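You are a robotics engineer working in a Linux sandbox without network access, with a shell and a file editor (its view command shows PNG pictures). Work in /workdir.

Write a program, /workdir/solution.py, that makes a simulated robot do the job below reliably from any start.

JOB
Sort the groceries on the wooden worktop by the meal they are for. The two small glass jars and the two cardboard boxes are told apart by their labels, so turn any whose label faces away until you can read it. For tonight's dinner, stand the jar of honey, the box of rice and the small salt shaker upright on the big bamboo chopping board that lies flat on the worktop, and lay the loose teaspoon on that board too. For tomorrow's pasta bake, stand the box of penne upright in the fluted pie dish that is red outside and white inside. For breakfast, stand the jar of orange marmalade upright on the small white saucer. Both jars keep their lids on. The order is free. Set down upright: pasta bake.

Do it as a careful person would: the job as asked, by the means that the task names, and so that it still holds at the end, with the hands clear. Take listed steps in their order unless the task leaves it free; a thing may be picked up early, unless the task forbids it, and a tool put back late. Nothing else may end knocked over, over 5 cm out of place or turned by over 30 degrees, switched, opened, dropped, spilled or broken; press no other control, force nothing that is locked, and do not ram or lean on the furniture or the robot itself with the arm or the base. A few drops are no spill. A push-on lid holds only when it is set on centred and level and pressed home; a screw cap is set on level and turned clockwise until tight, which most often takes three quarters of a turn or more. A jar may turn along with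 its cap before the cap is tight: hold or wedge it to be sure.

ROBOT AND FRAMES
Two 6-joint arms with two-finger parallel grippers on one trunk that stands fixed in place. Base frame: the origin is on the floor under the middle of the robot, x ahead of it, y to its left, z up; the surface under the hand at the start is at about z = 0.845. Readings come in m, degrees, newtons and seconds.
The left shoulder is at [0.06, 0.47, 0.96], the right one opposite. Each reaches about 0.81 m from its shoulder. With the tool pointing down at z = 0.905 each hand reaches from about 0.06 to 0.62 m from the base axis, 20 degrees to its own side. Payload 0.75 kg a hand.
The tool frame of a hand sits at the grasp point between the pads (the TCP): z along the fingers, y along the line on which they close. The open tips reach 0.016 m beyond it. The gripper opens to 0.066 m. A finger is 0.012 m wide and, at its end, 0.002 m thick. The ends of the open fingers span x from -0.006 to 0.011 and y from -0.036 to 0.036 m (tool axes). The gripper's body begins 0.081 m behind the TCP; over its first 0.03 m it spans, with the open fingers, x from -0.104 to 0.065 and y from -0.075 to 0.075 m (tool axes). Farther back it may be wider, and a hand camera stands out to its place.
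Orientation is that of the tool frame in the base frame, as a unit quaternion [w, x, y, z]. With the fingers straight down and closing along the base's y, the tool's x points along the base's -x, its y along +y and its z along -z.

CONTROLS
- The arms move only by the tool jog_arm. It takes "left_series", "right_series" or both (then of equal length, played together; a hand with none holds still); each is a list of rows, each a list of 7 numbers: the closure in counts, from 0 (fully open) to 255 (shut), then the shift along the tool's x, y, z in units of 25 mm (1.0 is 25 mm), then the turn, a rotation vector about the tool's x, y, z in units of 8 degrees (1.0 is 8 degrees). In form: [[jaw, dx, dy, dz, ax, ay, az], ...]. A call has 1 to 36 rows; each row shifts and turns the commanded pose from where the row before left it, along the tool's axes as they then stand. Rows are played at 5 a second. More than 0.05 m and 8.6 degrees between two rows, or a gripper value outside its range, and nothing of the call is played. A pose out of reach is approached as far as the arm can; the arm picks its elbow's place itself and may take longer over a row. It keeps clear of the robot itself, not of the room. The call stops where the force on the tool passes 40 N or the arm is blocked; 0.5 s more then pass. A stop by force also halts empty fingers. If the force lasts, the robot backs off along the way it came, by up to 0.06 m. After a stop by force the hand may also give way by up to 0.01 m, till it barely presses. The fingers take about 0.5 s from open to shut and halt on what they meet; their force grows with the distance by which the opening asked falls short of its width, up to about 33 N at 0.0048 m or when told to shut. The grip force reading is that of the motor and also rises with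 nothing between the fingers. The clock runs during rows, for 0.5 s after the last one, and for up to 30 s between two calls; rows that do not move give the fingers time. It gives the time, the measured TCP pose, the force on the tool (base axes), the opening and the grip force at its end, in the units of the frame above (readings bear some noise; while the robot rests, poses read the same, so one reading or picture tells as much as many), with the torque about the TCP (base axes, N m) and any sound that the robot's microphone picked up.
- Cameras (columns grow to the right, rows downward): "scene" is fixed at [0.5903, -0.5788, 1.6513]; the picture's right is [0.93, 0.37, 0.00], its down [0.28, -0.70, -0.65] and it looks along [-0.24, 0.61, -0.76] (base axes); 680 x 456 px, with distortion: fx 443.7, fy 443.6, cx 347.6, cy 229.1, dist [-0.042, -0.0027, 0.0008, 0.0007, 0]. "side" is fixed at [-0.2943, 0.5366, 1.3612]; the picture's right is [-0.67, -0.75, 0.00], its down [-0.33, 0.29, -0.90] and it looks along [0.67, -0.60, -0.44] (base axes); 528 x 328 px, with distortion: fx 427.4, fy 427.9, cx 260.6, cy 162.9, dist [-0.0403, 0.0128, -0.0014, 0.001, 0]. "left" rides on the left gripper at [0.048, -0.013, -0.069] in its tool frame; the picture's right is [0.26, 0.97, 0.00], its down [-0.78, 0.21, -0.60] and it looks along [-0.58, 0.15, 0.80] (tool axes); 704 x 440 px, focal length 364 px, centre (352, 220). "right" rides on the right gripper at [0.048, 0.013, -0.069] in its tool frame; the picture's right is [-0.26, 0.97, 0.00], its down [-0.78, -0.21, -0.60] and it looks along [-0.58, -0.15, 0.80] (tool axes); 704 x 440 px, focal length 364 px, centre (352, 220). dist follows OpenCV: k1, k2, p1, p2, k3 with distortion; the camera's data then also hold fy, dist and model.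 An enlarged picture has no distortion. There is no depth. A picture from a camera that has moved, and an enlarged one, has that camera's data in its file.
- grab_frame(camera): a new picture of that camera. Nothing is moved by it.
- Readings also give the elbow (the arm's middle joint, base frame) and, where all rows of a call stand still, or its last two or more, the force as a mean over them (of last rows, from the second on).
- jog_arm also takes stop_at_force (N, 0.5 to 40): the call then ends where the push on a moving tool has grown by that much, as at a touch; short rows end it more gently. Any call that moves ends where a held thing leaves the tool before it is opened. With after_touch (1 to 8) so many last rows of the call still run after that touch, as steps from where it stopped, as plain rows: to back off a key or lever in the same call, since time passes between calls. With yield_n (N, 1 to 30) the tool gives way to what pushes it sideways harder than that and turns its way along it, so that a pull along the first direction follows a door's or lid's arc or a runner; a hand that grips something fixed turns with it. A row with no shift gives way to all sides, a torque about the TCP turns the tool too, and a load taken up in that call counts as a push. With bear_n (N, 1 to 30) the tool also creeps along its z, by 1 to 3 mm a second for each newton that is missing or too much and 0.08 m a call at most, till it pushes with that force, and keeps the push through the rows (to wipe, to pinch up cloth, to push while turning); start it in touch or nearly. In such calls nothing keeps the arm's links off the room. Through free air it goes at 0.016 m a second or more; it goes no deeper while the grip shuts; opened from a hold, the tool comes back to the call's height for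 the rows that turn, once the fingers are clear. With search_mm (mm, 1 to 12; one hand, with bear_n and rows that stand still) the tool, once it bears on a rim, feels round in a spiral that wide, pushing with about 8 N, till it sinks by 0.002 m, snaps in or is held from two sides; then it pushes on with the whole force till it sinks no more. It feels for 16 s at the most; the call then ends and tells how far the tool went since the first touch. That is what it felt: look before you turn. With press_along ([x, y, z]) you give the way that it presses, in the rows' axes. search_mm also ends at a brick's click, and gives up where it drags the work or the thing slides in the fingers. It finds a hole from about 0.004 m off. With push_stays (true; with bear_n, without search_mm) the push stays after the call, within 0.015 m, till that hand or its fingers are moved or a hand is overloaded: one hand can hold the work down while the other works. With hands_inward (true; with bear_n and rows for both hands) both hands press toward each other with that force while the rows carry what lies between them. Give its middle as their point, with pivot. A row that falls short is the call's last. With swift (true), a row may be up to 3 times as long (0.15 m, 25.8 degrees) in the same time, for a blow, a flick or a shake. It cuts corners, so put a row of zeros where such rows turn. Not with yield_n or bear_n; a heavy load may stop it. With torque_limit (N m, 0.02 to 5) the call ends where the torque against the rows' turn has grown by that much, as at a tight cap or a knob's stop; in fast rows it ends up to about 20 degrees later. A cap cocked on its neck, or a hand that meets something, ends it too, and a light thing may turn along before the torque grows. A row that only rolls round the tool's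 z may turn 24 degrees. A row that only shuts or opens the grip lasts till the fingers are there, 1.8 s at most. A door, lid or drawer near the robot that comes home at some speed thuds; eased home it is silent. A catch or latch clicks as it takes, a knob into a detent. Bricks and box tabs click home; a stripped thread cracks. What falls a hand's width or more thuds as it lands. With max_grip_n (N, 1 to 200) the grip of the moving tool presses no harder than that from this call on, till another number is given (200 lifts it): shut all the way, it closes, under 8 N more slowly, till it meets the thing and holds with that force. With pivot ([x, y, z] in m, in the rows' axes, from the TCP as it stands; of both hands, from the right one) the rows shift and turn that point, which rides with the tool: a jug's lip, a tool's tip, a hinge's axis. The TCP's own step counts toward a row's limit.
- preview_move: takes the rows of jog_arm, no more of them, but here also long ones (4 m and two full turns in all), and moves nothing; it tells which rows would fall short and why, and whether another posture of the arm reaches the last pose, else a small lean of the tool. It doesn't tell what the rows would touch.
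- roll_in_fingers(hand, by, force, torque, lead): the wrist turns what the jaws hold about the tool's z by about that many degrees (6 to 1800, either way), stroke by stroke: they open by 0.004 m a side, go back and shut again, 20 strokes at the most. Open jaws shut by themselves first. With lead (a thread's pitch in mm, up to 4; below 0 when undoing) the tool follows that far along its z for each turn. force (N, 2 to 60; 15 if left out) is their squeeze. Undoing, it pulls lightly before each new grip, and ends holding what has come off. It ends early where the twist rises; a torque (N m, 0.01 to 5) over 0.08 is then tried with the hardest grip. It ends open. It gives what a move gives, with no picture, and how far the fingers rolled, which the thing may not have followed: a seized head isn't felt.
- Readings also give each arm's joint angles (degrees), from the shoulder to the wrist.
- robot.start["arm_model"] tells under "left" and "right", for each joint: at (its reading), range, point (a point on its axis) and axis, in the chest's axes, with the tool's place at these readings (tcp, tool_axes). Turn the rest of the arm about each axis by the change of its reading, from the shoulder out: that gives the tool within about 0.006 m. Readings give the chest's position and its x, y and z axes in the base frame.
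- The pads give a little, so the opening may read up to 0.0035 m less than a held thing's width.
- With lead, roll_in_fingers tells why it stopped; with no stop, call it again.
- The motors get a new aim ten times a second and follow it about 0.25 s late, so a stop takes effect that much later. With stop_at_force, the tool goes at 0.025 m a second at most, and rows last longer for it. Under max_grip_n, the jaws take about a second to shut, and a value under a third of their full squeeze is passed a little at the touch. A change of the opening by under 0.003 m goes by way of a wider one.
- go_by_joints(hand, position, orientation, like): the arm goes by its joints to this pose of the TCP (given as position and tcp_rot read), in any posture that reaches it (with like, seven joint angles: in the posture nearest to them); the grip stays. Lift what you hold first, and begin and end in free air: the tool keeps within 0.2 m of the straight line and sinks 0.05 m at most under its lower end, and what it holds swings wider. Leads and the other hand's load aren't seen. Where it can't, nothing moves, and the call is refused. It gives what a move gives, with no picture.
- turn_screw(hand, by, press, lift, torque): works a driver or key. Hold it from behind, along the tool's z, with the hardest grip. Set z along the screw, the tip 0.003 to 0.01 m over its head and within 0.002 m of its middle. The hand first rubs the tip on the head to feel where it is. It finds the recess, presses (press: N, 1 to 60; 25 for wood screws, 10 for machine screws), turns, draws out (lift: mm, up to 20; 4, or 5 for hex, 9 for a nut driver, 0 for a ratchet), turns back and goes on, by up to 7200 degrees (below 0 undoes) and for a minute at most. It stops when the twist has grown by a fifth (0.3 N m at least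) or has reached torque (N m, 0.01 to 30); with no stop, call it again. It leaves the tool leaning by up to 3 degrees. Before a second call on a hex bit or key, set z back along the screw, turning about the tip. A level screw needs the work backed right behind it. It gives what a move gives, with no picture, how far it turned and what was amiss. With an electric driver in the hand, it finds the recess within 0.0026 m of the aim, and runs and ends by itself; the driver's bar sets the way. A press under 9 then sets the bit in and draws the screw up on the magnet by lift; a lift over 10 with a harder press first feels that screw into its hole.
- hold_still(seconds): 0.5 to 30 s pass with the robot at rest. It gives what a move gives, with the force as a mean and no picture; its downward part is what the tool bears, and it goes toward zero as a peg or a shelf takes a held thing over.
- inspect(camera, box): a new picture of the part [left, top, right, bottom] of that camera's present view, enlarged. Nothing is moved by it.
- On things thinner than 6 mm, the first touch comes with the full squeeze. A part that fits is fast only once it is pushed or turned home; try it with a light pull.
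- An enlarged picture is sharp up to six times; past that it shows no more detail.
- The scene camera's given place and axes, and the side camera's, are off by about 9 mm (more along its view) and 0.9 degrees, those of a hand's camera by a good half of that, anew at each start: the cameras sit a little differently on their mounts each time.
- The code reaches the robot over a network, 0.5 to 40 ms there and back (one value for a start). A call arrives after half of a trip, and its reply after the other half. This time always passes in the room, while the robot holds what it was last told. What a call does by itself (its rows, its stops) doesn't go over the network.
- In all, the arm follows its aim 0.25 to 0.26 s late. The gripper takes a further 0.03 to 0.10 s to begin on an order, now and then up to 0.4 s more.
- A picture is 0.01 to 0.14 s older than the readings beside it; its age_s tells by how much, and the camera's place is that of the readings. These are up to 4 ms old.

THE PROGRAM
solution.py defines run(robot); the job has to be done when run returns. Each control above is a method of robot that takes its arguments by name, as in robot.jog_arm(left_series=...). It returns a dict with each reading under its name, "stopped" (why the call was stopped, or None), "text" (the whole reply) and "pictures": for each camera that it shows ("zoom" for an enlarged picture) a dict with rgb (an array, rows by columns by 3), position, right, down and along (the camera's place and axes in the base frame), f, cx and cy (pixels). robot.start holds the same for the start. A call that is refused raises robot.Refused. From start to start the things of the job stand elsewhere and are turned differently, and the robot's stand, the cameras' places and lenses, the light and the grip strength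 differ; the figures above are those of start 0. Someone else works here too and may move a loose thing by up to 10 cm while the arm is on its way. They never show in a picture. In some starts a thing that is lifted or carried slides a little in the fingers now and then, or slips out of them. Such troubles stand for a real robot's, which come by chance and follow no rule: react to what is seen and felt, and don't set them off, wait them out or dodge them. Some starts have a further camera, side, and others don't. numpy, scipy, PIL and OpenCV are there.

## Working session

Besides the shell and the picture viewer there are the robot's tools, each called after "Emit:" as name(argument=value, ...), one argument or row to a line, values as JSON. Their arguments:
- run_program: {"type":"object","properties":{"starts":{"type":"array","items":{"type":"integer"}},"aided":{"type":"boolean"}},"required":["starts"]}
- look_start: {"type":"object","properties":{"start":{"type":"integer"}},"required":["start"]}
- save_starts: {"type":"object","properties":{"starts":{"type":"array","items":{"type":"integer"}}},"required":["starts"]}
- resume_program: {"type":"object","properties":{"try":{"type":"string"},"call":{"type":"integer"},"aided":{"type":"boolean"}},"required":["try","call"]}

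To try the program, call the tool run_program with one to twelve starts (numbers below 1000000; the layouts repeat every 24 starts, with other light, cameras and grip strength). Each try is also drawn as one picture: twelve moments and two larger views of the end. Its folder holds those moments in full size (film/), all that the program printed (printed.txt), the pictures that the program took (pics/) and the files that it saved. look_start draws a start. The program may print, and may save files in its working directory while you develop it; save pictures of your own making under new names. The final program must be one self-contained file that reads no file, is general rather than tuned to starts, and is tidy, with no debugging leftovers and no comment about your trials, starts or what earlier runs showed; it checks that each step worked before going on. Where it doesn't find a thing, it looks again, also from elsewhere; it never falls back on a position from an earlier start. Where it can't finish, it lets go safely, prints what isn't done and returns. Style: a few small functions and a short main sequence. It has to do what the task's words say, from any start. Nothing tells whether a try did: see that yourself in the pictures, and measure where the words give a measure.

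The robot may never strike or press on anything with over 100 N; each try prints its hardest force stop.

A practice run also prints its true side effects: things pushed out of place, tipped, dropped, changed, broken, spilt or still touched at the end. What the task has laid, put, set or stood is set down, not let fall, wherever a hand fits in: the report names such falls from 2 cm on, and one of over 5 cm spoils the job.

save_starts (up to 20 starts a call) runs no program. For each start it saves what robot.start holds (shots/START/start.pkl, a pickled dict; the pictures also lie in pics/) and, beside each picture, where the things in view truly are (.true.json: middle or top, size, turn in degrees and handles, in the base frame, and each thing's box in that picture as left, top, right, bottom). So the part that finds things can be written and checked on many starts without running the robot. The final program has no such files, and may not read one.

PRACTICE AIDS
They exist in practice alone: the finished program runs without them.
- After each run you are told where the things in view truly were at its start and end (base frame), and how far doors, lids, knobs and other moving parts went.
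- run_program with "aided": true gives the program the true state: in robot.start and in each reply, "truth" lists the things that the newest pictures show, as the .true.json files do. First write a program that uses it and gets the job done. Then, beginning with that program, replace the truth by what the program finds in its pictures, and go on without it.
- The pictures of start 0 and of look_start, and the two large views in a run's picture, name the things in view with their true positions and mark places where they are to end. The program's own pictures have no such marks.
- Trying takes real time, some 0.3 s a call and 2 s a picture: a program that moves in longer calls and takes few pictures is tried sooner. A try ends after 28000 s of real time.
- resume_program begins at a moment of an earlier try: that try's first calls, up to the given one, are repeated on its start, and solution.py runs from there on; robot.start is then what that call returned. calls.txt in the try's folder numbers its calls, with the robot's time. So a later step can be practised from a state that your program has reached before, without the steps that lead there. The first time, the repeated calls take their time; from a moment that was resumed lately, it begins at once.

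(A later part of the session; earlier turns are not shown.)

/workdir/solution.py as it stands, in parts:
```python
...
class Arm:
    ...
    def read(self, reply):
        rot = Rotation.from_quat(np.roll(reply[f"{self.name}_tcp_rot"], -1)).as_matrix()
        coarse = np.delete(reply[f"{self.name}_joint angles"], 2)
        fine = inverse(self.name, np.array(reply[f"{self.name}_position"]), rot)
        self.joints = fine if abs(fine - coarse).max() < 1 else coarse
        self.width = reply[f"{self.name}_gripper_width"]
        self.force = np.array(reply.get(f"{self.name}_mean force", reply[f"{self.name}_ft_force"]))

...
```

View /workdir/runs/034_start115/film.png

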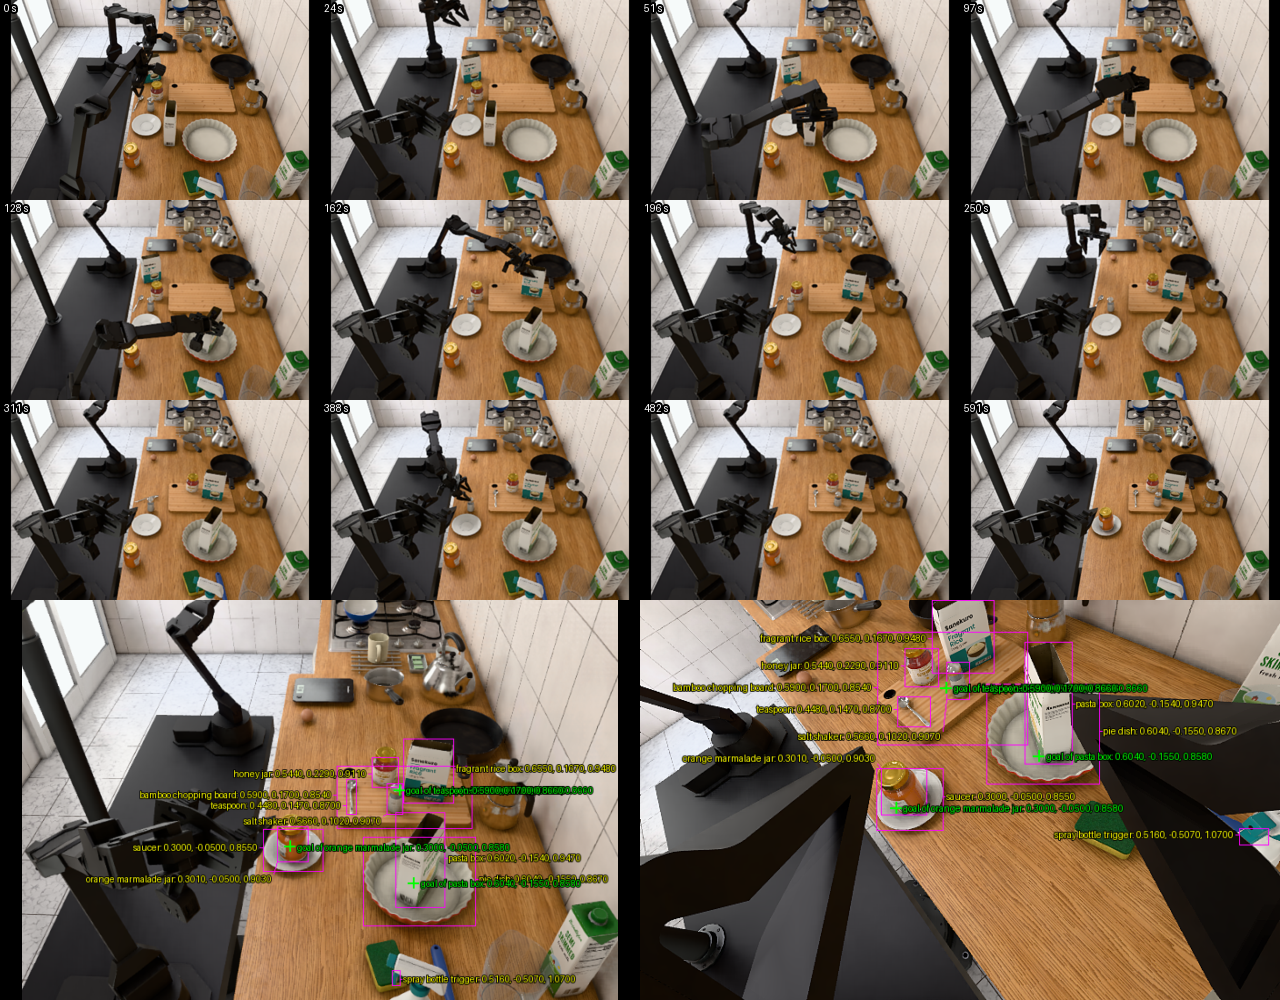

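Emit:
run_program(
  starts=[118,119,120,121,122,123,124,125],
)

```text
start 118: the program ran to its end; ended at 568 s after 408 calls; force stops 0; side effects: none; picture: runs/035_start118/film.png
truly, at the start (base frame, m): honey jar middle [0.362, 0.187, 0.893], turned 2.0 degrees; bamboo chopping board middle [0.59, 0.17, 0.854], turned -90.0 degrees; fragrant rice box middle [0.321, 0.307, 0.93], turned 57.0 degrees; salt shaker middle [0.444, 0.01, 0.889], turned 25.0 degrees; teaspoon middle [0.264, 0.078, 0.852], turned 5.0 degrees; pasta box middle [0.42, -0.16, 0.94], turned -90.0 degrees; pie dish middle [0.639, -0.127, 0.867], turned 180.0 degrees; orange marmalade jar middle [0.284, -0.251, 0.896], turned 158.0 degrees; saucer middle [0.281, -0.077, 0.855], turned -12.0 degrees; lid middle [0.362, 0.187, 0.937], turned 2.0 degrees; lid middle [0.284, -0.251, 0.944], turned 158.0 degrees; sponge middle [0.52, -0.37, 0.861]
truly, at the end (base frame, m): honey jar middle [0.546, 0.229, 0.911], turned -69.0 degrees; bamboo chopping board middle [0.59, 0.17, 0.854], turned -90.0 degrees; fragrant rice box middle [0.652, 0.166, 0.948], turned -15.0 degrees; salt shaker middle [0.567, 0.102, 0.907], turned 25.0 degrees; teaspoon middle [0.45, 0.144, 0.87], turned -89.0 degrees; pasta box middle [0.638, -0.124, 0.947], turned -120.0 degrees; pie dish middle [0.639, -0.127, 0.867], turned 180.0 degrees; orange marmalade jar middle [0.283, -0.076, 0.903], turned -125.0 degrees; saucer middle [0.281, -0.077, 0.855], turned -12.0 degrees; spray bottle trigger middle [0.516, -0.507, 1.07], turned to -0.0 degrees (shut 0.0, open 20.0)
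truly, parts that move: spray bottle trigger turns from 0 (shut) to 20 (open) degrees: -0 at the start, -0 to -0 on the way, -0 at the end; left double base unit door turns from 0 (shut) to 108 (open) degrees: 0 at the start, 0 to 0 on the way, 0 at the end
teaspoon: it is not where it was seen
All sorted.

start 119: the program ran to its end; ended at 493 s after 367 calls; force stops 0; side effects: none; picture: runs/035_start119/film.png
truly, at the start (base frame, m): honey jar middle [0.376, 0.139, 0.893], turned 174.0 degrees; bamboo chopping board middle [0.64, 0.17, 0.854], turned -90.0 degrees; fragrant rice box middle [0.336, 0.316, 0.93], turned 97.0 degrees; salt shaker middle [0.43, 0.065, 0.889], turned -90.0 degrees; teaspoon middle [0.31, 0.13, 0.852], turned -90.0 degrees; pasta box middle [0.489, -0.118, 0.94], turned 77.0 degrees; pie dish middle [0.679, -0.098, 0.867], turned -86.0 degrees; orange marmalade jar middle [0.312, -0.189, 0.896], turned 178.0 degrees; saucer middle [0.35, -0.05, 0.855], turned -90.0 degrees; lid middle [0.312, -0.189, 0.944], turned 178.0 degrees; lid middle [0.376, 0.139, 0.937], turned 174.0 degrees; egg middle [0.35, 0.56, 0.866], turned -90.0 degrees
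truly, at the end (base frame, m): honey jar middle [0.595, 0.228, 0.911], turned -77.0 degrees; bamboo chopping board middle [0.64, 0.17, 0.854], turned -90.0 degrees; fragrant rice box middle [0.701, 0.166, 0.948], turned 151.0 degrees; salt shaker middle [0.599, 0.1, 0.907], turned -90.0 degrees; teaspoon middle [0.495, 0.143, 0.87], turned -90.0 degrees; pasta box middle [0.68, -0.096, 0.947], turned 45.0 degrees; pie dish middle [0.679, -0.098, 0.867], turned -86.0 degrees; orange marmalade jar middle [0.351, -0.046, 0.903], turned -116.0 degrees; saucer middle [0.35, -0.05, 0.855], turned -90.0 degrees; spray bottle trigger middle [0.565, -0.508, 1.07], turned to -0.0 degrees (shut 0.0, open 20.0)
truly, parts that move: spray bottle trigger turns from 0 (shut) to 20 (open) degrees: -0 at the start, -0 to -0 on the way, -0 at the end
All sorted.

start 120: the program ran to its end; ended at 439 s after 326 calls; force stops 0; side effects: none; picture: runs/035_start120/film.png
truly, at the start (base frame, m): honey jar middle [0.346, 0.219, 0.893], turned -96.0 degrees; bamboo chopping board middle [0.59, 0.22, 0.854], turned -90.0 degrees; fragrant rice box middle [0.336, 0.334, 0.93], turned -77.0 degrees; salt shaker middle [0.341, 0.06, 0.889], turned -16.0 degrees; teaspoon middle [0.239, 0.139, 0.852], turned -67.0 degrees; pasta box middle [0.433, -0.104, 0.94], turned 93.0 degrees; pie dish middle [0.622, -0.107, 0.867], turned 179.0 degrees; orange marmalade jar middle [0.293, -0.242, 0.896], turned 141.0 degrees; saucer middle [0.272, -0.069, 0.855], turned -7.0 degrees; lid middle [0.346, 0.219, 0.937], turned -96.0 degrees; lid middle [0.293, -0.242, 0.944], turned 141.0 degrees; sponge middle [0.52, -0.32, 0.861]
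truly, at the end (base frame, m): honey jar middle [0.545, 0.28, 0.911], turned -80.0 degrees; bamboo chopping board middle [0.59, 0.22, 0.854], turned -90.0 degrees; fragrant rice box middle [0.652, 0.214, 0.948], turned -45.0 degrees; salt shaker middle [0.567, 0.152, 0.907], turned -15.0 degrees; teaspoon middle [0.468, 0.2, 0.87], turned 91.0 degrees; pasta box middle [0.62, -0.108, 0.947], turned 60.0 degrees; pie dish middle [0.622, -0.107, 0.867], turned 179.0 degrees; orange marmalade jar middle [0.272, -0.07, 0.903], turned -120.0 degrees; saucer middle [0.272, -0.069, 0.855], turned -7.0 degrees; spray bottle trigger middle [0.516, -0.457, 1.07], turned to -0.0 degrees (shut 0.0, open 20.0)
truly, parts that move: spray bottle trigger turns from 0 (shut) to 20 (open) degrees: -0 at the start, -0 to -0 on the way, -0 at the end; top drawer slides from 0 (shut) to 475 (open) mm: 0 at the start, 0 to 0 on the way, 0 at the end; left double base unit door turns from 0 (shut) to 108 (open) degrees: 0 at the start, 0 to 0 on the way, 0 at the end
All sorted.

start 121: the program ran to its end; ended at 448 s after 329 calls; force stops 0; side effects: none; picture: runs/035_start121/film.png
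truly, at the start (base frame, m): honey jar middle [0.343, 0.193, 0.893], turned 170.0 degrees; bamboo chopping board middle [0.59, 0.22, 0.854], turned -90.0 degrees; fragrant rice box middle [0.389, 0.41, 0.93], turned -145.0 degrees; salt shaker middle [0.422, 0.065, 0.889], turned 4.0 degrees; teaspoon middle [0.258, 0.261, 0.852], turned 81.0 degrees; pasta box middle [0.42, -0.11, 0.94], turned -90.0 degrees; pie dish middle [0.636, -0.073, 0.867], turned -175.0 degrees; orange marmalade jar middle [0.256, -0.16, 0.896], turned -78.0 degrees; saucer middle [0.3, 0.0, 0.855], turned -90.0 degrees; lid middle [0.343, 0.193, 0.937], turned 170.0 degrees; lid middle [0.256, -0.16, 0.944], turned -78.0 degrees; egg middle [0.3, 0.61, 0.866], turned -90.0 degrees; sponge middle [0.52, -0.32, 0.861]
truly, at the end (base frame, m): honey jar middle [0.547, 0.28, 0.911], turned -30.0 degrees; bamboo chopping board middle [0.59, 0.22, 0.854], turned -90.0 degrees; fragrant rice box middle [0.652, 0.219, 0.948], turned 179.0 degrees; salt shaker middle [0.568, 0.152, 0.907], turned 4.0 degrees; teaspoon middle [0.449, 0.194, 0.87], turned 90.0 degrees; pasta box middle [0.636, -0.072, 0.947], turned -135.0 degrees; pie dish middle [0.636, -0.073, 0.867], turned -175.0 degrees; orange marmalade jar middle [0.299, 0.001, 0.903], turned -77.0 degrees; saucer middle [0.3, 0.0, 0.855], turned -90.0 degrees; spray bottle trigger middle [0.515, -0.458, 1.07], turned to -0.0 degrees (shut 0.0, open 20.0)
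truly, parts that move: spray bottle trigger turns from 0 (shut) to 20 (open) degrees: -0 at the start, -0 to -0 on the way, -0 at the end; kitchen scale tare button slides from 0 (shut) to 2 (open) mm: -0 at the start, -0 to -0 on the way, -0 at the end; top drawer slides from 0 (shut) to 475 (open) mm: 0 at the start, 0 to 0 on the way, 0 at the end; left double base unit door turns from 0 (shut) to 108 (open) degrees: 0 at the start, 0 to 0 on the way, 0 at the end
All sorted.

start 122: the program ran to its end; ended at 448 s after 325 calls; force stops 0; side effects: none; picture: runs/035_start122/film.png
truly, at the start (base frame, m): honey jar middle [0.33, 0.2, 0.893], turned 15.0 degrees; bamboo chopping board middle [0.59, 0.22, 0.854], turned -90.0 degrees; fragrant rice box middle [0.323, 0.305, 0.93], turned 16.0 degrees; salt shaker middle [0.39, 0.0, 0.889], turned -100.0 degrees; teaspoon middle [0.246, 0.18, 0.852], turned -101.0 degrees; pasta box middle [0.426, -0.155, 0.94], turned 97.0 degrees; pie dish middle [0.61, -0.11, 0.867], turned -90.0 degrees; orange marmalade jar middle [0.268, -0.247, 0.896], turned -83.0 degrees; saucer middle [0.266, 0.015, 0.855], turned -4.0 degrees; lid middle [0.33, 0.2, 0.937], turned 15.0 degrees; lid middle [0.268, -0.247, 0.944], turned -83.0 degrees; sponge middle [0.52, -0.32, 0.861]; spray bottle trigger middle [0.515, -0.458, 1.07], turned to -0.0 degrees (shut 0.0, open 20.0)
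truly, at the end (base frame, m): honey jar middle [0.548, 0.279, 0.911], turned -66.0 degrees; bamboo chopping board middle [0.59, 0.22, 0.854], turned -90.0 degrees; fragrant rice box middle [0.652, 0.219, 0.948], turned -14.0 degrees; salt shaker middle [0.568, 0.149, 0.907], turned -85.0 degrees; teaspoon middle [0.45, 0.194, 0.87], turned -89.0 degrees; pasta box middle [0.608, -0.108, 0.947], turned 45.0 degrees; pie dish middle [0.61, -0.11, 0.867], turned -90.0 degrees; orange marmalade jar middle [0.268, 0.014, 0.903], turned -83.0 degrees; saucer middle [0.266, 0.015, 0.855], turned -4.0 degrees; spray bottle trigger middle [0.515, -0.458, 1.07], turned to -0.0 degrees (shut 0.0, open 20.0)
truly, parts that move: spray bottle trigger turns from 0 (shut) to 20 (open) degrees: -0 at the start, -0 to -0 on the way, -0 at the end; top drawer slides from 0 (shut) to 475 (open) mm: 0 at the start, 0 to 0 on the way, 0 at the end; left double base unit door turns from 0 (shut) to 108 (open) degrees: 0 at the start, 0 to 0 on the way, 0 at the end
All sorted.

start 123: the program ran to its end; ended at 445 s after 333 calls; force stops 0; side effects: none; picture: runs/035_start123/film.png
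truly, at the start (base frame, m): honey jar middle [0.36, 0.2, 0.893], turned -90.0 degrees; bamboo chopping board middle [0.59, 0.22, 0.854], turned -90.0 degrees; fragrant rice box middle [0.309, 0.375, 0.93], turned 48.0 degrees; salt shaker middle [0.356, 0.125, 0.889], turned 66.0 degrees; teaspoon middle [0.236, 0.174, 0.852], turned 87.0 degrees; pasta box middle [0.432, -0.017, 0.94], turned -106.0 degrees; pie dish middle [0.64, -0.11, 0.867], turned -180.0 degrees; orange marmalade jar middle [0.266, -0.167, 0.896], turned -16.0 degrees; saucer middle [0.3, 0.0, 0.855], turned -90.0 degrees; lid middle [0.266, -0.167, 0.944], turned -16.0 degrees; lid middle [0.36, 0.2, 0.937], turned -90.0 degrees; egg middle [0.3, 0.61, 0.866], turned -90.0 degrees; sponge middle [0.52, -0.32, 0.861]
truly, at the end (base frame, m): honey jar middle [0.544, 0.274, 0.911], turned -74.0 degrees; bamboo chopping board middle [0.59, 0.22, 0.854], turned -90.0 degrees; fragrant rice box middle [0.652, 0.218, 0.948], turned 1.0 degrees; salt shaker middle [0.569, 0.143, 0.907], turned 66.0 degrees; teaspoon middle [0.448, 0.184, 0.87], turned 91.0 degrees; pasta box middle [0.641, -0.11, 0.947], turned -120.0 degrees; pie dish middle [0.64, -0.11, 0.867], turned -180.0 degrees; orange marmalade jar middle [0.305, 0.003, 0.903], turned -104.0 degrees; saucer middle [0.3, 0.0, 0.855], turned -90.0 degrees; spray bottle trigger middle [0.516, -0.457, 1.07], turned to -0.0 degrees (shut 0.0, open 20.0)
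truly, parts that move: spray bottle trigger turns from 0 (shut) to 20 (open) degrees: -0 at the start, -0 to -0 on the way, -0 at the end; kitchen scale tare button slides from 0 (shut) to 2 (open) mm: -0 at the start, -0 to -0 on the way, -0 at the end; top drawer slides from 0 (shut) to 475 (open) mm: 0 at the start, 0 to 0 on the way, 0 at the end; left double base unit door turns from 0 (shut) to 108 (open) degrees: 0 at the start, 0 to 0 on the way, 0 at the end
All sorted.

start 124: the program ran to its end; ended at 503 s after 374 calls; force stops 0; side effects: none; picture: runs/035_start124/film.png
truly, at the start (base frame, m): honey jar middle [0.357, 0.111, 0.893], turned 0.0 degrees; bamboo chopping board middle [0.59, 0.17, 0.854], turned -90.0 degrees; fragrant rice box middle [0.312, 0.311, 0.93], turned 59.0 degrees; salt shaker middle [0.447, -0.033, 0.889], turned -180.0 degrees; teaspoon middle [0.253, 0.115, 0.852], turned 101.0 degrees; pasta box middle [0.42, -0.16, 0.94], turned -90.0 degrees; pie dish middle [0.61, -0.16, 0.867], turned -90.0 degrees; orange marmalade jar middle [0.285, -0.281, 0.896], turned 8.0 degrees; saucer middle [0.3, -0.05, 0.855], turned -90.0 degrees; lid middle [0.357, 0.111, 0.937], turned 0.0 degrees; lid middle [0.285, -0.281, 0.944], turned 8.0 degrees; egg middle [0.3, 0.56, 0.866], turned -90.0 degrees
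truly, at the end (base frame, m): honey jar middle [0.544, 0.23, 0.911], turned -97.0 degrees; bamboo chopping board middle [0.59, 0.17, 0.854], turned -90.0 degrees; fragrant rice box middle [0.651, 0.171, 0.948], turned -15.0 degrees; salt shaker middle [0.567, 0.102, 0.907], turned -164.0 degrees; teaspoon middle [0.447, 0.143, 0.87], turned 89.0 degrees; pasta box middle [0.611, -0.159, 0.947], turned -136.0 degrees; pie dish middle [0.61, -0.16, 0.867], turned -90.0 degrees; orange marmalade jar middle [0.3, -0.048, 0.903], turned -116.0 degrees; saucer middle [0.3, -0.05, 0.855], turned -90.0 degrees; spray bottle trigger middle [0.516, -0.507, 1.07], turned to -0.0 degrees (shut 0.0, open 20.0)
truly, parts that move: spray bottle trigger turns from 0 (shut) to 20 (open) degrees: -0 at the start, -0 to -0 on the way, -0 at the end; kitchen scale tare button slides from 0 (shut) to 2 (open) mm: -0 at the start, -0 to -0 on the way, -0 at the end; top drawer slides from 0 (shut) to 475 (open) mm: 0 at the start, 0 to 0 on the way, 0 at the end; left double base unit door turns from 0 (shut) to 108 (open) degrees: 0 at the start, 0 to 0 on the way, 0 at the end
All sorted.

start 125: the program ran to its end; ended at 508 s after 357 calls; force stops 0; side effects: none; picture: runs/035_start125/film.png
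truly, at the start (base frame, m): honey jar middle [0.312, 0.236, 0.893], turned 2.0 degrees; bamboo chopping board middle [0.59, 0.17, 0.854], turned -90.0 degrees; fragrant rice box middle [0.307, 0.375, 0.93], turned 109.0 degrees; salt shaker middle [0.351, 0.067, 0.889], turned 180.0 degrees; teaspoon middle [0.295, 0.11, 0.852], turned -90.0 degrees; pasta box middle [0.419, -0.058, 0.94], turned 87.0 degrees; pie dish middle [0.609, -0.099, 0.867], turned 4.0 degrees; orange marmalade jar middle [0.276, -0.208, 0.896], turned -159.0 degrees; saucer middle [0.3, -0.05, 0.855], turned -90.0 degrees; lid middle [0.276, -0.208, 0.944], turned -159.0 degrees; lid middle [0.312, 0.236, 0.937], turned 2.0 degrees
truly, at the end (base frame, m): honey jar middle [0.546, 0.228, 0.911], turned -60.0 degrees; bamboo chopping board middle [0.59, 0.17, 0.854], turned -90.0 degrees; fragrant rice box middle [0.653, 0.169, 0.948], turned 136.0 degrees; salt shaker middle [0.569, 0.098, 0.907], turned 176.0 degrees; teaspoon middle [0.515, 0.144, 0.87], turned 13.0 degrees; pasta box middle [0.613, -0.102, 0.947], turned 44.0 degrees; pie dish middle [0.609, -0.099, 0.867], turned 4.0 degrees; orange marmalade jar middle [0.299, -0.056, 0.903], turned -156.0 degrees; saucer middle [0.3, -0.05, 0.855], turned -90.0 degrees; spray bottle trigger middle [0.515, -0.508, 1.07], turned to -0.0 degrees (shut 0.0, open 20.0)
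truly, parts that move: spray bottle trigger turns from 0 (shut) to 20 (open) degrees: -0 at the start, -0 to -0 on the way, -0 at the end; left double base unit door turns from 0 (shut) to 108 (open) degrees: 0 at the start, 0 to 0 on the way, 0 at the end
teaspoon: it is not where it was seen
All sorted.
```

Emit:
run_program(
  starts=[126,127,128,129,130,131,132,133],
)

```text
start 126: the program ran to its end; ended at 487 s after 359 calls; force stops 0; side effects: none; picture: runs/036_start126/film.png
truly, at the start (base frame, m): honey jar middle [0.438, 0.147, 0.893], turned -29.0 degrees; bamboo chopping board middle [0.69, 0.17, 0.854], turned -90.0 degrees; fragrant rice box middle [0.411, 0.312, 0.93], turned 62.0 degrees; salt shaker middle [0.519, -0.001, 0.889], turned -2.0 degrees; teaspoon middle [0.36, 0.13, 0.852], turned -90.0 degrees; pasta box middle [0.52, -0.16, 0.94], turned -90.0 degrees; pie dish middle [0.691, -0.122, 0.867], turned 1.0 degrees; orange marmalade jar middle [0.386, -0.269, 0.896], turned 46.0 degrees; saucer middle [0.4, -0.05, 0.855], turned -90.0 degrees; lid middle [0.438, 0.147, 0.937], turned -29.0 degrees; lid middle [0.386, -0.269, 0.944], turned 46.0 degrees; egg middle [0.4, 0.56, 0.866], turned -90.0 degrees
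truly, at the end (base frame, m): honey jar middle [0.605, 0.228, 0.911], turned -27.0 degrees; bamboo chopping board middle [0.69, 0.17, 0.854], turned -90.0 degrees; fragrant rice box middle [0.711, 0.186, 0.948], turned -16.0 degrees; salt shaker middle [0.549, 0.181, 0.907], turned 43.0 degrees; teaspoon middle [0.604, 0.123, 0.87], turned 3.0 degrees; pasta box middle [0.693, -0.12, 0.947], turned -135.0 degrees; pie dish middle [0.691, -0.122, 0.867], turned 1.0 degrees; orange marmalade jar middle [0.398, -0.046, 0.903], turned -114.0 degrees; saucer middle [0.4, -0.05, 0.855], turned -90.0 degrees; spray bottle trigger middle [0.616, -0.507, 1.07], turned to -0.0 degrees (shut 0.0, open 20.0)
truly, parts that move: spray bottle trigger turns from 0 (shut) to 20 (open) degrees: -0 at the start, -0 to -0 on the way, -0 at the end; top drawer slides from 0 (shut) to 475 (open) mm: 0 at the start, 0 to 0 on the way, 0 at the end; left double base unit door turns from 0 (shut) to 108 (open) degrees: 0 at the start, 0 to 0 on the way, 0 at the end
teaspoon: it is not where it was seen
All sorted.

start 127: the program ran to its end; ended at 488 s after 374 calls; force stops 0; side effects: none; picture: runs/036_start127/film.png
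truly, at the start (base frame, m): honey jar middle [0.349, 0.131, 0.893], turned 17.0 degrees; bamboo chopping board middle [0.59, 0.17, 0.854], turned -90.0 degrees; fragrant rice box middle [0.355, 0.351, 0.93], turned 156.0 degrees; salt shaker middle [0.248, 0.107, 0.889], turned 115.0 degrees; teaspoon middle [0.293, 0.261, 0.852], turned -9.0 degrees; pasta box middle [0.42, -0.16, 0.94], turned -90.0 degrees; pie dish middle [0.631, -0.113, 0.867], turned 180.0 degrees; orange marmalade jar middle [0.283, -0.23, 0.896], turned 158.0 degrees; saucer middle [0.294, -0.021, 0.855], turned -83.0 degrees; lid middle [0.349, 0.131, 0.937], turned 17.0 degrees; lid middle [0.283, -0.23, 0.944], turned 158.0 degrees; egg middle [0.3, 0.56, 0.866], turned -90.0 degrees; sponge middle [0.52, -0.37, 0.861]
truly, at the end (base frame, m): honey jar middle [0.545, 0.225, 0.911], turned -60.0 degrees; bamboo chopping board middle [0.59, 0.17, 0.854], turned -90.0 degrees; fragrant rice box middle [0.651, 0.168, 0.948], turned 134.0 degrees; salt shaker middle [0.568, 0.096, 0.907], turned 115.0 degrees; teaspoon middle [0.449, 0.143, 0.87], turned -91.0 degrees; pasta box middle [0.632, -0.112, 0.947], turned -121.0 degrees; pie dish middle [0.631, -0.113, 0.867], turned 180.0 degrees; orange marmalade jar middle [0.294, -0.02, 0.903], turned -122.0 degrees; saucer middle [0.294, -0.021, 0.855], turned -83.0 degrees; spray bottle trigger middle [0.516, -0.507, 1.07], turned to -0.0 degrees (shut 0.0, open 20.0)
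truly, parts that move: spray bottle trigger turns from 0 (shut) to 20 (open) degrees: -0 at the start, -0 to -0 on the way, -0 at the end; top drawer slides from 0 (shut) to 475 (open) mm: 0 at the start, 0 to 0 on the way, 0 at the end; left double base unit door turns from 0 (shut) to 108 (open) degrees: 0 at the start, 0 to 0 on the way, 0 at the end
All sorted.

start 128: the program ran to its end; ended at 634 s after 446 calls; force stops 0; side effects: salt shaker tipped; picture: runs/036_start128/film.png
truly, at the start (base frame, m): honey jar middle [0.407, 0.166, 0.893], turned -86.0 degrees; bamboo chopping board middle [0.64, 0.22, 0.854], turned -90.0 degrees; fragrant rice box middle [0.408, 0.351, 0.93], turned -83.0 degrees; salt shaker middle [0.322, 0.045, 0.889], turned -85.0 degrees; teaspoon middle [0.322, 0.231, 0.852], turned -102.0 degrees; pasta box middle [0.47, -0.11, 0.94], turned -90.0 degrees; pie dish middle [0.644, -0.072, 0.867], turned 177.0 degrees; orange marmalade jar middle [0.322, -0.257, 0.896], turned 86.0 degrees; saucer middle [0.325, -0.094, 0.855], turned -101.0 degrees; lid middle [0.407, 0.166, 0.937], turned -86.0 degrees; lid middle [0.322, -0.257, 0.944], turned 86.0 degrees; egg middle [0.35, 0.61, 0.866], turned -90.0 degrees; sponge middle [0.57, -0.32, 0.861]
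truly, at the end (base frame, m): honey jar middle [0.594, 0.275, 0.911], turned -86.0 degrees; bamboo chopping board middle [0.64, 0.22, 0.854], turned -90.0 degrees; fragrant rice box middle [0.698, 0.216, 0.948], turned -44.0 degrees; salt shaker middle [0.546, 0.202, 0.882], turned -69.0 degrees; teaspoon middle [0.557, 0.174, 0.87], turned 1.0 degrees; pasta box middle [0.645, -0.068, 0.947], turned -119.0 degrees; pie dish middle [0.644, -0.072, 0.867], turned 177.0 degrees; orange marmalade jar middle [0.325, -0.093, 0.903], turned -120.0 degrees; saucer middle [0.325, -0.094, 0.855], turned -101.0 degrees; spray bottle trigger middle [0.566, -0.457, 1.07], turned to -0.0 degrees (shut 0.0, open 20.0)
truly, parts that move: spray bottle trigger turns from 0 (shut) to 20 (open) degrees: -0 at the start, -0 to -0 on the way, -0 at the end; top drawer slides from 0 (shut) to 475 (open) mm: 0 at the start, 0 to 0 on the way, 0 at the end; left double base unit door turns from 0 (shut) to 108 (open) degrees: 0 at the start, 0 to 0 on the way, 0 at the end
teaspoon: it is not where it was seen
salt: it slipped out of the fingers
Not done: salt on the board

start 129: the program ran to its end; ended at 417 s after 323 calls; force stops 0; side effects: none; picture: runs/036_start129/film.png
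truly, at the start (base frame, m): honey jar middle [0.358, 0.087, 0.893], turned -173.0 degrees; bamboo chopping board middle [0.59, 0.12, 0.854], turned -90.0 degrees; fragrant rice box middle [0.35, 0.266, 0.93], turned -77.0 degrees; salt shaker middle [0.416, -0.086, 0.889], turned 70.0 degrees; teaspoon middle [0.26, 0.193, 0.852], turned -100.0 degrees; pasta box middle [0.42, -0.21, 0.94], turned -90.0 degrees; pie dish middle [0.61, -0.21, 0.867], turned -90.0 degrees; orange marmalade jar middle [0.319, -0.291, 0.896], turned -175.0 degrees; saucer middle [0.289, -0.106, 0.855], turned -94.0 degrees; lid middle [0.358, 0.087, 0.937], turned -173.0 degrees; lid middle [0.319, -0.291, 0.944], turned -175.0 degrees
truly, at the end (base frame, m): honey jar middle [0.545, 0.177, 0.911], turned -78.0 degrees; bamboo chopping board middle [0.59, 0.12, 0.854], turned -90.0 degrees; fragrant rice box middle [0.654, 0.116, 0.948], turned -45.0 degrees; salt shaker middle [0.546, 0.049, 0.907], turned 100.0 degrees; teaspoon middle [0.45, 0.093, 0.87], turned -90.0 degrees; pasta box middle [0.612, -0.205, 0.947], turned -135.0 degrees; pie dish middle [0.61, -0.21, 0.867], turned -90.0 degrees; orange marmalade jar middle [0.288, -0.106, 0.903], turned -160.0 degrees; saucer middle [0.289, -0.106, 0.855], turned -94.0 degrees; spray bottle trigger middle [0.515, -0.558, 1.07], turned to -0.0 degrees (shut 0.0, open 20.0)
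truly, parts that move: spray bottle trigger turns from 0 (shut) to 20 (open) degrees: -0 at the start, -0 to -0 on the way, -0 at the end; top drawer slides from 0 (shut) to 475 (open) mm: 0 at the start, 0 to 0 on the way, 0 at the end; kitchen scale tare button slides from 0 (shut) to 2 (open) mm: -0 at the start, -0 to -0 on the way, -0 at the end; left double base unit door turns from 0 (shut) to 108 (open) degrees: 0 at the start, 0 to 0 on the way, 0 at the end
All sorted.

start 130: the program ran to its end; ended at 447 s after 331 calls; force stops 0; side effects: none; picture: runs/036_start130/film.png
truly, at the start (base frame, m): honey jar middle [0.36, 0.1, 0.893], turned -90.0 degrees; bamboo chopping board middle [0.59, 0.12, 0.854], turned -90.0 degrees; fragrant rice box middle [0.307, 0.332, 0.93], turned -107.0 degrees; salt shaker middle [0.437, -0.045, 0.889], turned 2.0 degrees; teaspoon middle [0.254, 0.161, 0.852], turned -53.0 degrees; pasta box middle [0.432, -0.192, 0.94], turned -95.0 degrees; pie dish middle [0.714, -0.219, 0.867], turned -88.0 degrees; orange marmalade jar middle [0.282, -0.281, 0.896], turned 115.0 degrees; saucer middle [0.291, -0.039, 0.855], turned -175.0 degrees; lid middle [0.36, 0.1, 0.937], turned -90.0 degrees; lid middle [0.282, -0.281, 0.944], turned 115.0 degrees; egg middle [0.3, 0.51, 0.866], turned -90.0 degrees
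truly, at the end (base frame, m): honey jar middle [0.546, 0.178, 0.911], turned -90.0 degrees; bamboo chopping board middle [0.59, 0.12, 0.854], turned -90.0 degrees; fragrant rice box middle [0.653, 0.118, 0.948], turned 165.0 degrees; salt shaker middle [0.544, 0.048, 0.907], turned 17.0 degrees; teaspoon middle [0.449, 0.091, 0.87], turned -90.0 degrees; pasta box middle [0.714, -0.216, 0.947], turned -135.0 degrees; pie dish middle [0.714, -0.219, 0.867], turned -88.0 degrees; orange marmalade jar middle [0.289, -0.04, 0.903], turned -126.0 degrees; saucer middle [0.291, -0.039, 0.855], turned -175.0 degrees; spray bottle trigger middle [0.516, -0.557, 1.07], turned to -0.0 degrees (shut 0.0, open 20.0)
truly, parts that move: spray bottle trigger turns from 0 (shut) to 20 (open) degrees: -0 at the start, -0 to -0 on the way, -0 at the end; kitchen scale tare button slides from 0 (shut) to 2 (open) mm: -0 at the start, -0 to -0 on the way, -0 at the end; top drawer slides from 0 (shut) to 475 (open) mm: 0 at the start, 0 to 0 on the way, 0 at the end; left double base unit door turns from 0 (shut) to 108 (open) degrees: 0 at the start, 0 to 0 on the way, 0 at the end
All sorted.

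start 131: the program ran to its end; ended at 443 s after 334 calls; force stops 0; side effects: none; picture: runs/036_start131/film.png
truly, at the start (base frame, m): honey jar middle [0.354, 0.072, 0.893], turned -81.0 degrees; bamboo chopping board middle [0.59, 0.07, 0.854], turned -90.0 degrees; fragrant rice box middle [0.359, 0.254, 0.93], turned 147.0 degrees; salt shaker middle [0.317, -0.032, 0.889], turned -113.0 degrees; teaspoon middle [0.235, 0.01, 0.852], turned 99.0 degrees; pasta box middle [0.42, -0.26, 0.94], turned -90.0 degrees; pie dish middle [0.621, -0.229, 0.867], turned -5.0 degrees; orange marmalade jar middle [0.273, -0.298, 0.896], turned 16.0 degrees; saucer middle [0.3, -0.15, 0.855], turned -90.0 degrees; lid middle [0.354, 0.072, 0.937], turned -81.0 degrees; lid middle [0.273, -0.298, 0.944], turned 16.0 degrees; sponge middle [0.52, -0.47, 0.861]; egg middle [0.3, 0.46, 0.866], turned -90.0 degrees
truly, at the end (base frame, m): honey jar middle [0.528, 0.129, 0.911], turned -81.0 degrees; bamboo chopping board middle [0.59, 0.07, 0.854], turned -90.0 degrees; fragrant rice box middle [0.633, 0.087, 0.948], turned 163.0 degrees; salt shaker middle [0.549, 0.002, 0.907], turned -113.0 degrees; teaspoon middle [0.451, 0.044, 0.87], turned -90.0 degrees; pasta box middle [0.622, -0.225, 0.947], turned -135.0 degrees; pie dish middle [0.621, -0.229, 0.867], turned -5.0 degrees; orange marmalade jar middle [0.299, -0.148, 0.903], turned -121.0 degrees; saucer middle [0.3, -0.15, 0.855], turned -90.0 degrees; spray bottle trigger middle [0.515, -0.608, 1.07], turned to -0.0 degrees (shut 0.0, open 20.0)
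truly, parts that move: spray bottle trigger turns from 0 (shut) to 20 (open) degrees: -0 at the start, -0 to -0 on the way, -0 at the end; kitchen scale tare button slides from 0 (shut) to 2 (open) mm: -0 at the start, -0 to -0 on the way, -0 at the end; top drawer slides from 0 (shut) to 475 (open) mm: 0 at the start, 0 to 0 on the way, 0 at the end; left double base unit door turns from 0 (shut) to 108 (open) degrees: 0 at the start, 0 to 0 on the way, 0 at the end
All sorted.

start 132: the program ran to its end; ended at 426 s after 309 calls; force stops 0; side effects: none; picture: runs/036_start132/film.png
truly, at the start (base frame, m): honey jar middle [0.36, 0.15, 0.893], turned -90.0 degrees; bamboo chopping board middle [0.59, 0.17, 0.854], turned -90.0 degrees; fragrant rice box middle [0.333, 0.332, 0.93], turned -12.0 degrees; salt shaker middle [0.479, 0.01, 0.889], turned -109.0 degrees; teaspoon middle [0.253, 0.198, 0.852], turned 53.0 degrees; pasta box middle [0.418, -0.129, 0.94], turned 83.0 degrees; pie dish middle [0.636, -0.166, 0.867], turned 91.0 degrees; orange marmalade jar middle [0.264, -0.202, 0.896], turned 171.0 degrees; saucer middle [0.295, -0.061, 0.855], turned 0.0 degrees; lid middle [0.36, 0.15, 0.937], turned -90.0 degrees; lid middle [0.264, -0.202, 0.944], turned 171.0 degrees; sponge middle [0.52, -0.37, 0.861]
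truly, at the end (base frame, m): honey jar middle [0.547, 0.231, 0.911], turned -89.0 degrees; bamboo chopping board middle [0.59, 0.17, 0.854], turned -90.0 degrees; fragrant rice box middle [0.652, 0.169, 0.948], turned -16.0 degrees; salt shaker middle [0.564, 0.103, 0.907], turned -108.0 degrees; teaspoon middle [0.448, 0.148, 0.87], turned 90.0 degrees; pasta box middle [0.632, -0.167, 0.947], turned 44.0 degrees; pie dish middle [0.636, -0.166, 0.867], turned 91.0 degrees; orange marmalade jar middle [0.294, -0.06, 0.903], turned -128.0 degrees; saucer middle [0.295, -0.061, 0.855], turned 0.0 degrees; spray bottle trigger middle [0.516, -0.507, 1.07], turned to -0.0 degrees (shut 0.0, open 20.0)
truly, parts that move: spray bottle trigger turns from 0 (shut) to 20 (open) degrees: -0 at the start, -0 to -0 on the way, -0 at the end; kitchen scale tare button slides from 0 (shut) to 2 (open) mm: -0 at the start, -0 to -0 on the way, -0 at the end; top drawer slides from 0 (shut) to 475 (open) mm: 0 at the start, 0 to 0 on the way, 0 at the end; left double base unit door turns from 0 (shut) to 108 (open) degrees: 0 at the start, 0 to 0 on the way, 0 at the end
All sorted.

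start 133: the program ran to its end; ended at 431 s after 309 calls; force stops 0; side effects: none; picture: runs/036_start133/film.png
truly, at the start (base frame, m): honey jar middle [0.349, 0.192, 0.893], turned -83.0 degrees; bamboo chopping board middle [0.59, 0.22, 0.854], turned -90.0 degrees; fragrant rice box middle [0.339, 0.371, 0.93], turned -82.0 degrees; salt shaker middle [0.422, 0.041, 0.889], turned 156.0 degrees; teaspoon middle [0.235, 0.27, 0.852], turned 91.0 degrees; pasta box middle [0.42, -0.11, 0.94], turned -90.0 degrees; pie dish middle [0.61, -0.11, 0.867], turned -90.0 degrees; orange marmalade jar middle [0.296, -0.212, 0.896], turned -121.0 degrees; saucer middle [0.275, 0.001, 0.855], turned 83.0 degrees; lid middle [0.349, 0.192, 0.937], turned -83.0 degrees; lid middle [0.296, -0.212, 0.944], turned -121.0 degrees; sponge middle [0.52, -0.32, 0.861]
truly, at the end (base frame, m): honey jar middle [0.547, 0.277, 0.911], turned -82.0 degrees; bamboo chopping board middle [0.59, 0.22, 0.854], turned -90.0 degrees; fragrant rice box middle [0.651, 0.215, 0.948], turned -44.0 degrees; salt shaker middle [0.568, 0.15, 0.907], turned 155.0 degrees; teaspoon middle [0.469, 0.198, 0.87], turned 91.0 degrees; pasta box middle [0.61, -0.106, 0.947], turned -134.0 degrees; pie dish middle [0.61, -0.11, 0.867], turned -90.0 degrees; orange marmalade jar middle [0.274, -0.004, 0.903], turned -105.0 degrees; saucer middle [0.275, 0.001, 0.855], turned 83.0 degrees; spray bottle trigger middle [0.515, -0.458, 1.07], turned to -0.0 degrees (shut 0.0, open 20.0)
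truly, parts that move: spray bottle trigger turns from 0 (shut) to 20 (open) degrees: -0 at the start, -0 to -0 on the way, -0 at the end; kitchen scale tare button slides from 0 (shut) to 2 (open) mm: -0 at the start, -0 to -0 on the way, -0 at the end; top drawer slides from 0 (shut) to 475 (open) mm: 0 at the start, 0 to 0 on the way, 0 at the end; left double base unit door turns from 0 (shut) to 108 (open) degrees: 0 at the start, 0 to 0 on the way, 0 at the end; second drawer slides from 0 (shut) to 475 (open) mm: 0 at the start, 0 to 0 on the way, 0 at the end
teaspoon: it is not where it was seen
All sorted.
```

```bash
cd /workdir && md5sum solution.py && wc -l solution.py && python -c "import ast;ast.parse(open('solution.py').read());print('ok')" && ls runs | tail -30 && cat runs/036_start128/printed.txt && ls runs/036_start128 && grep -n "open(\|truth\|pickle\|np.load" solution.py
```

```text
5ff0a75ab30bf4d7cc97ae7f72038ca7  solution.py
1334 solution.py
ok
032_start68
032_start69
032_start71
032_start72
032_start84
033_start84
034_start110
034_start111
034_start112
034_start113
034_start114
034_start115
034_start116
034_start117
035_start118
035_start119
035_start120
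035_start121
035_start122
035_start123
035_start124
035_start125
036_start126
036_start127
036_start128
036_start129
036_start130
036_start131
036_start132
036_start133
teaspoon: it is not where it was seen
salt: it slipped out of the fingers
Not done: salt on the board
calls.txt
film
film.png
pics
printed.txt
solution.py
```

View /workdir/runs/036_start128/film.png

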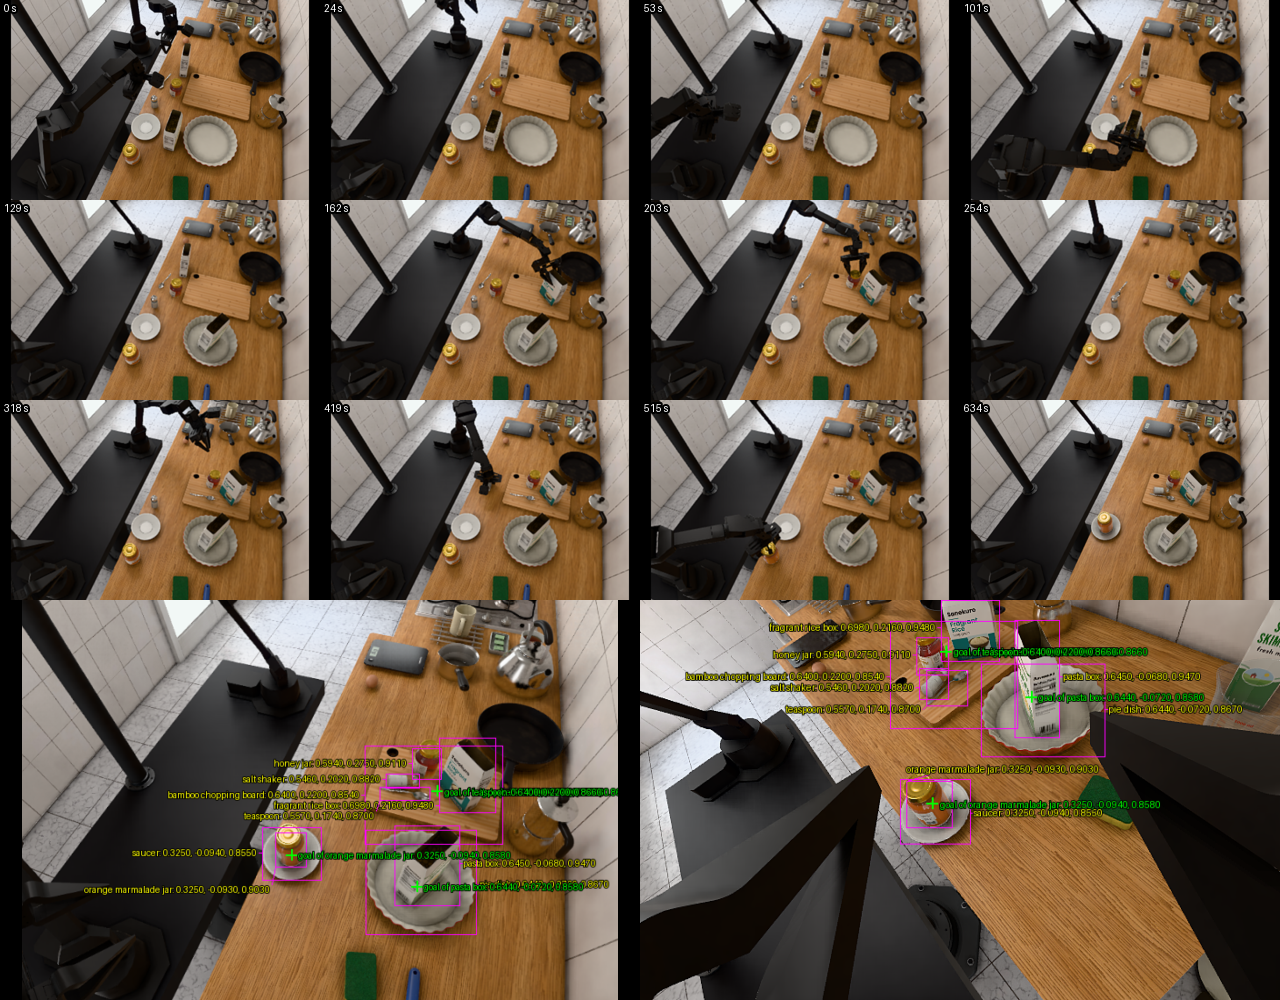

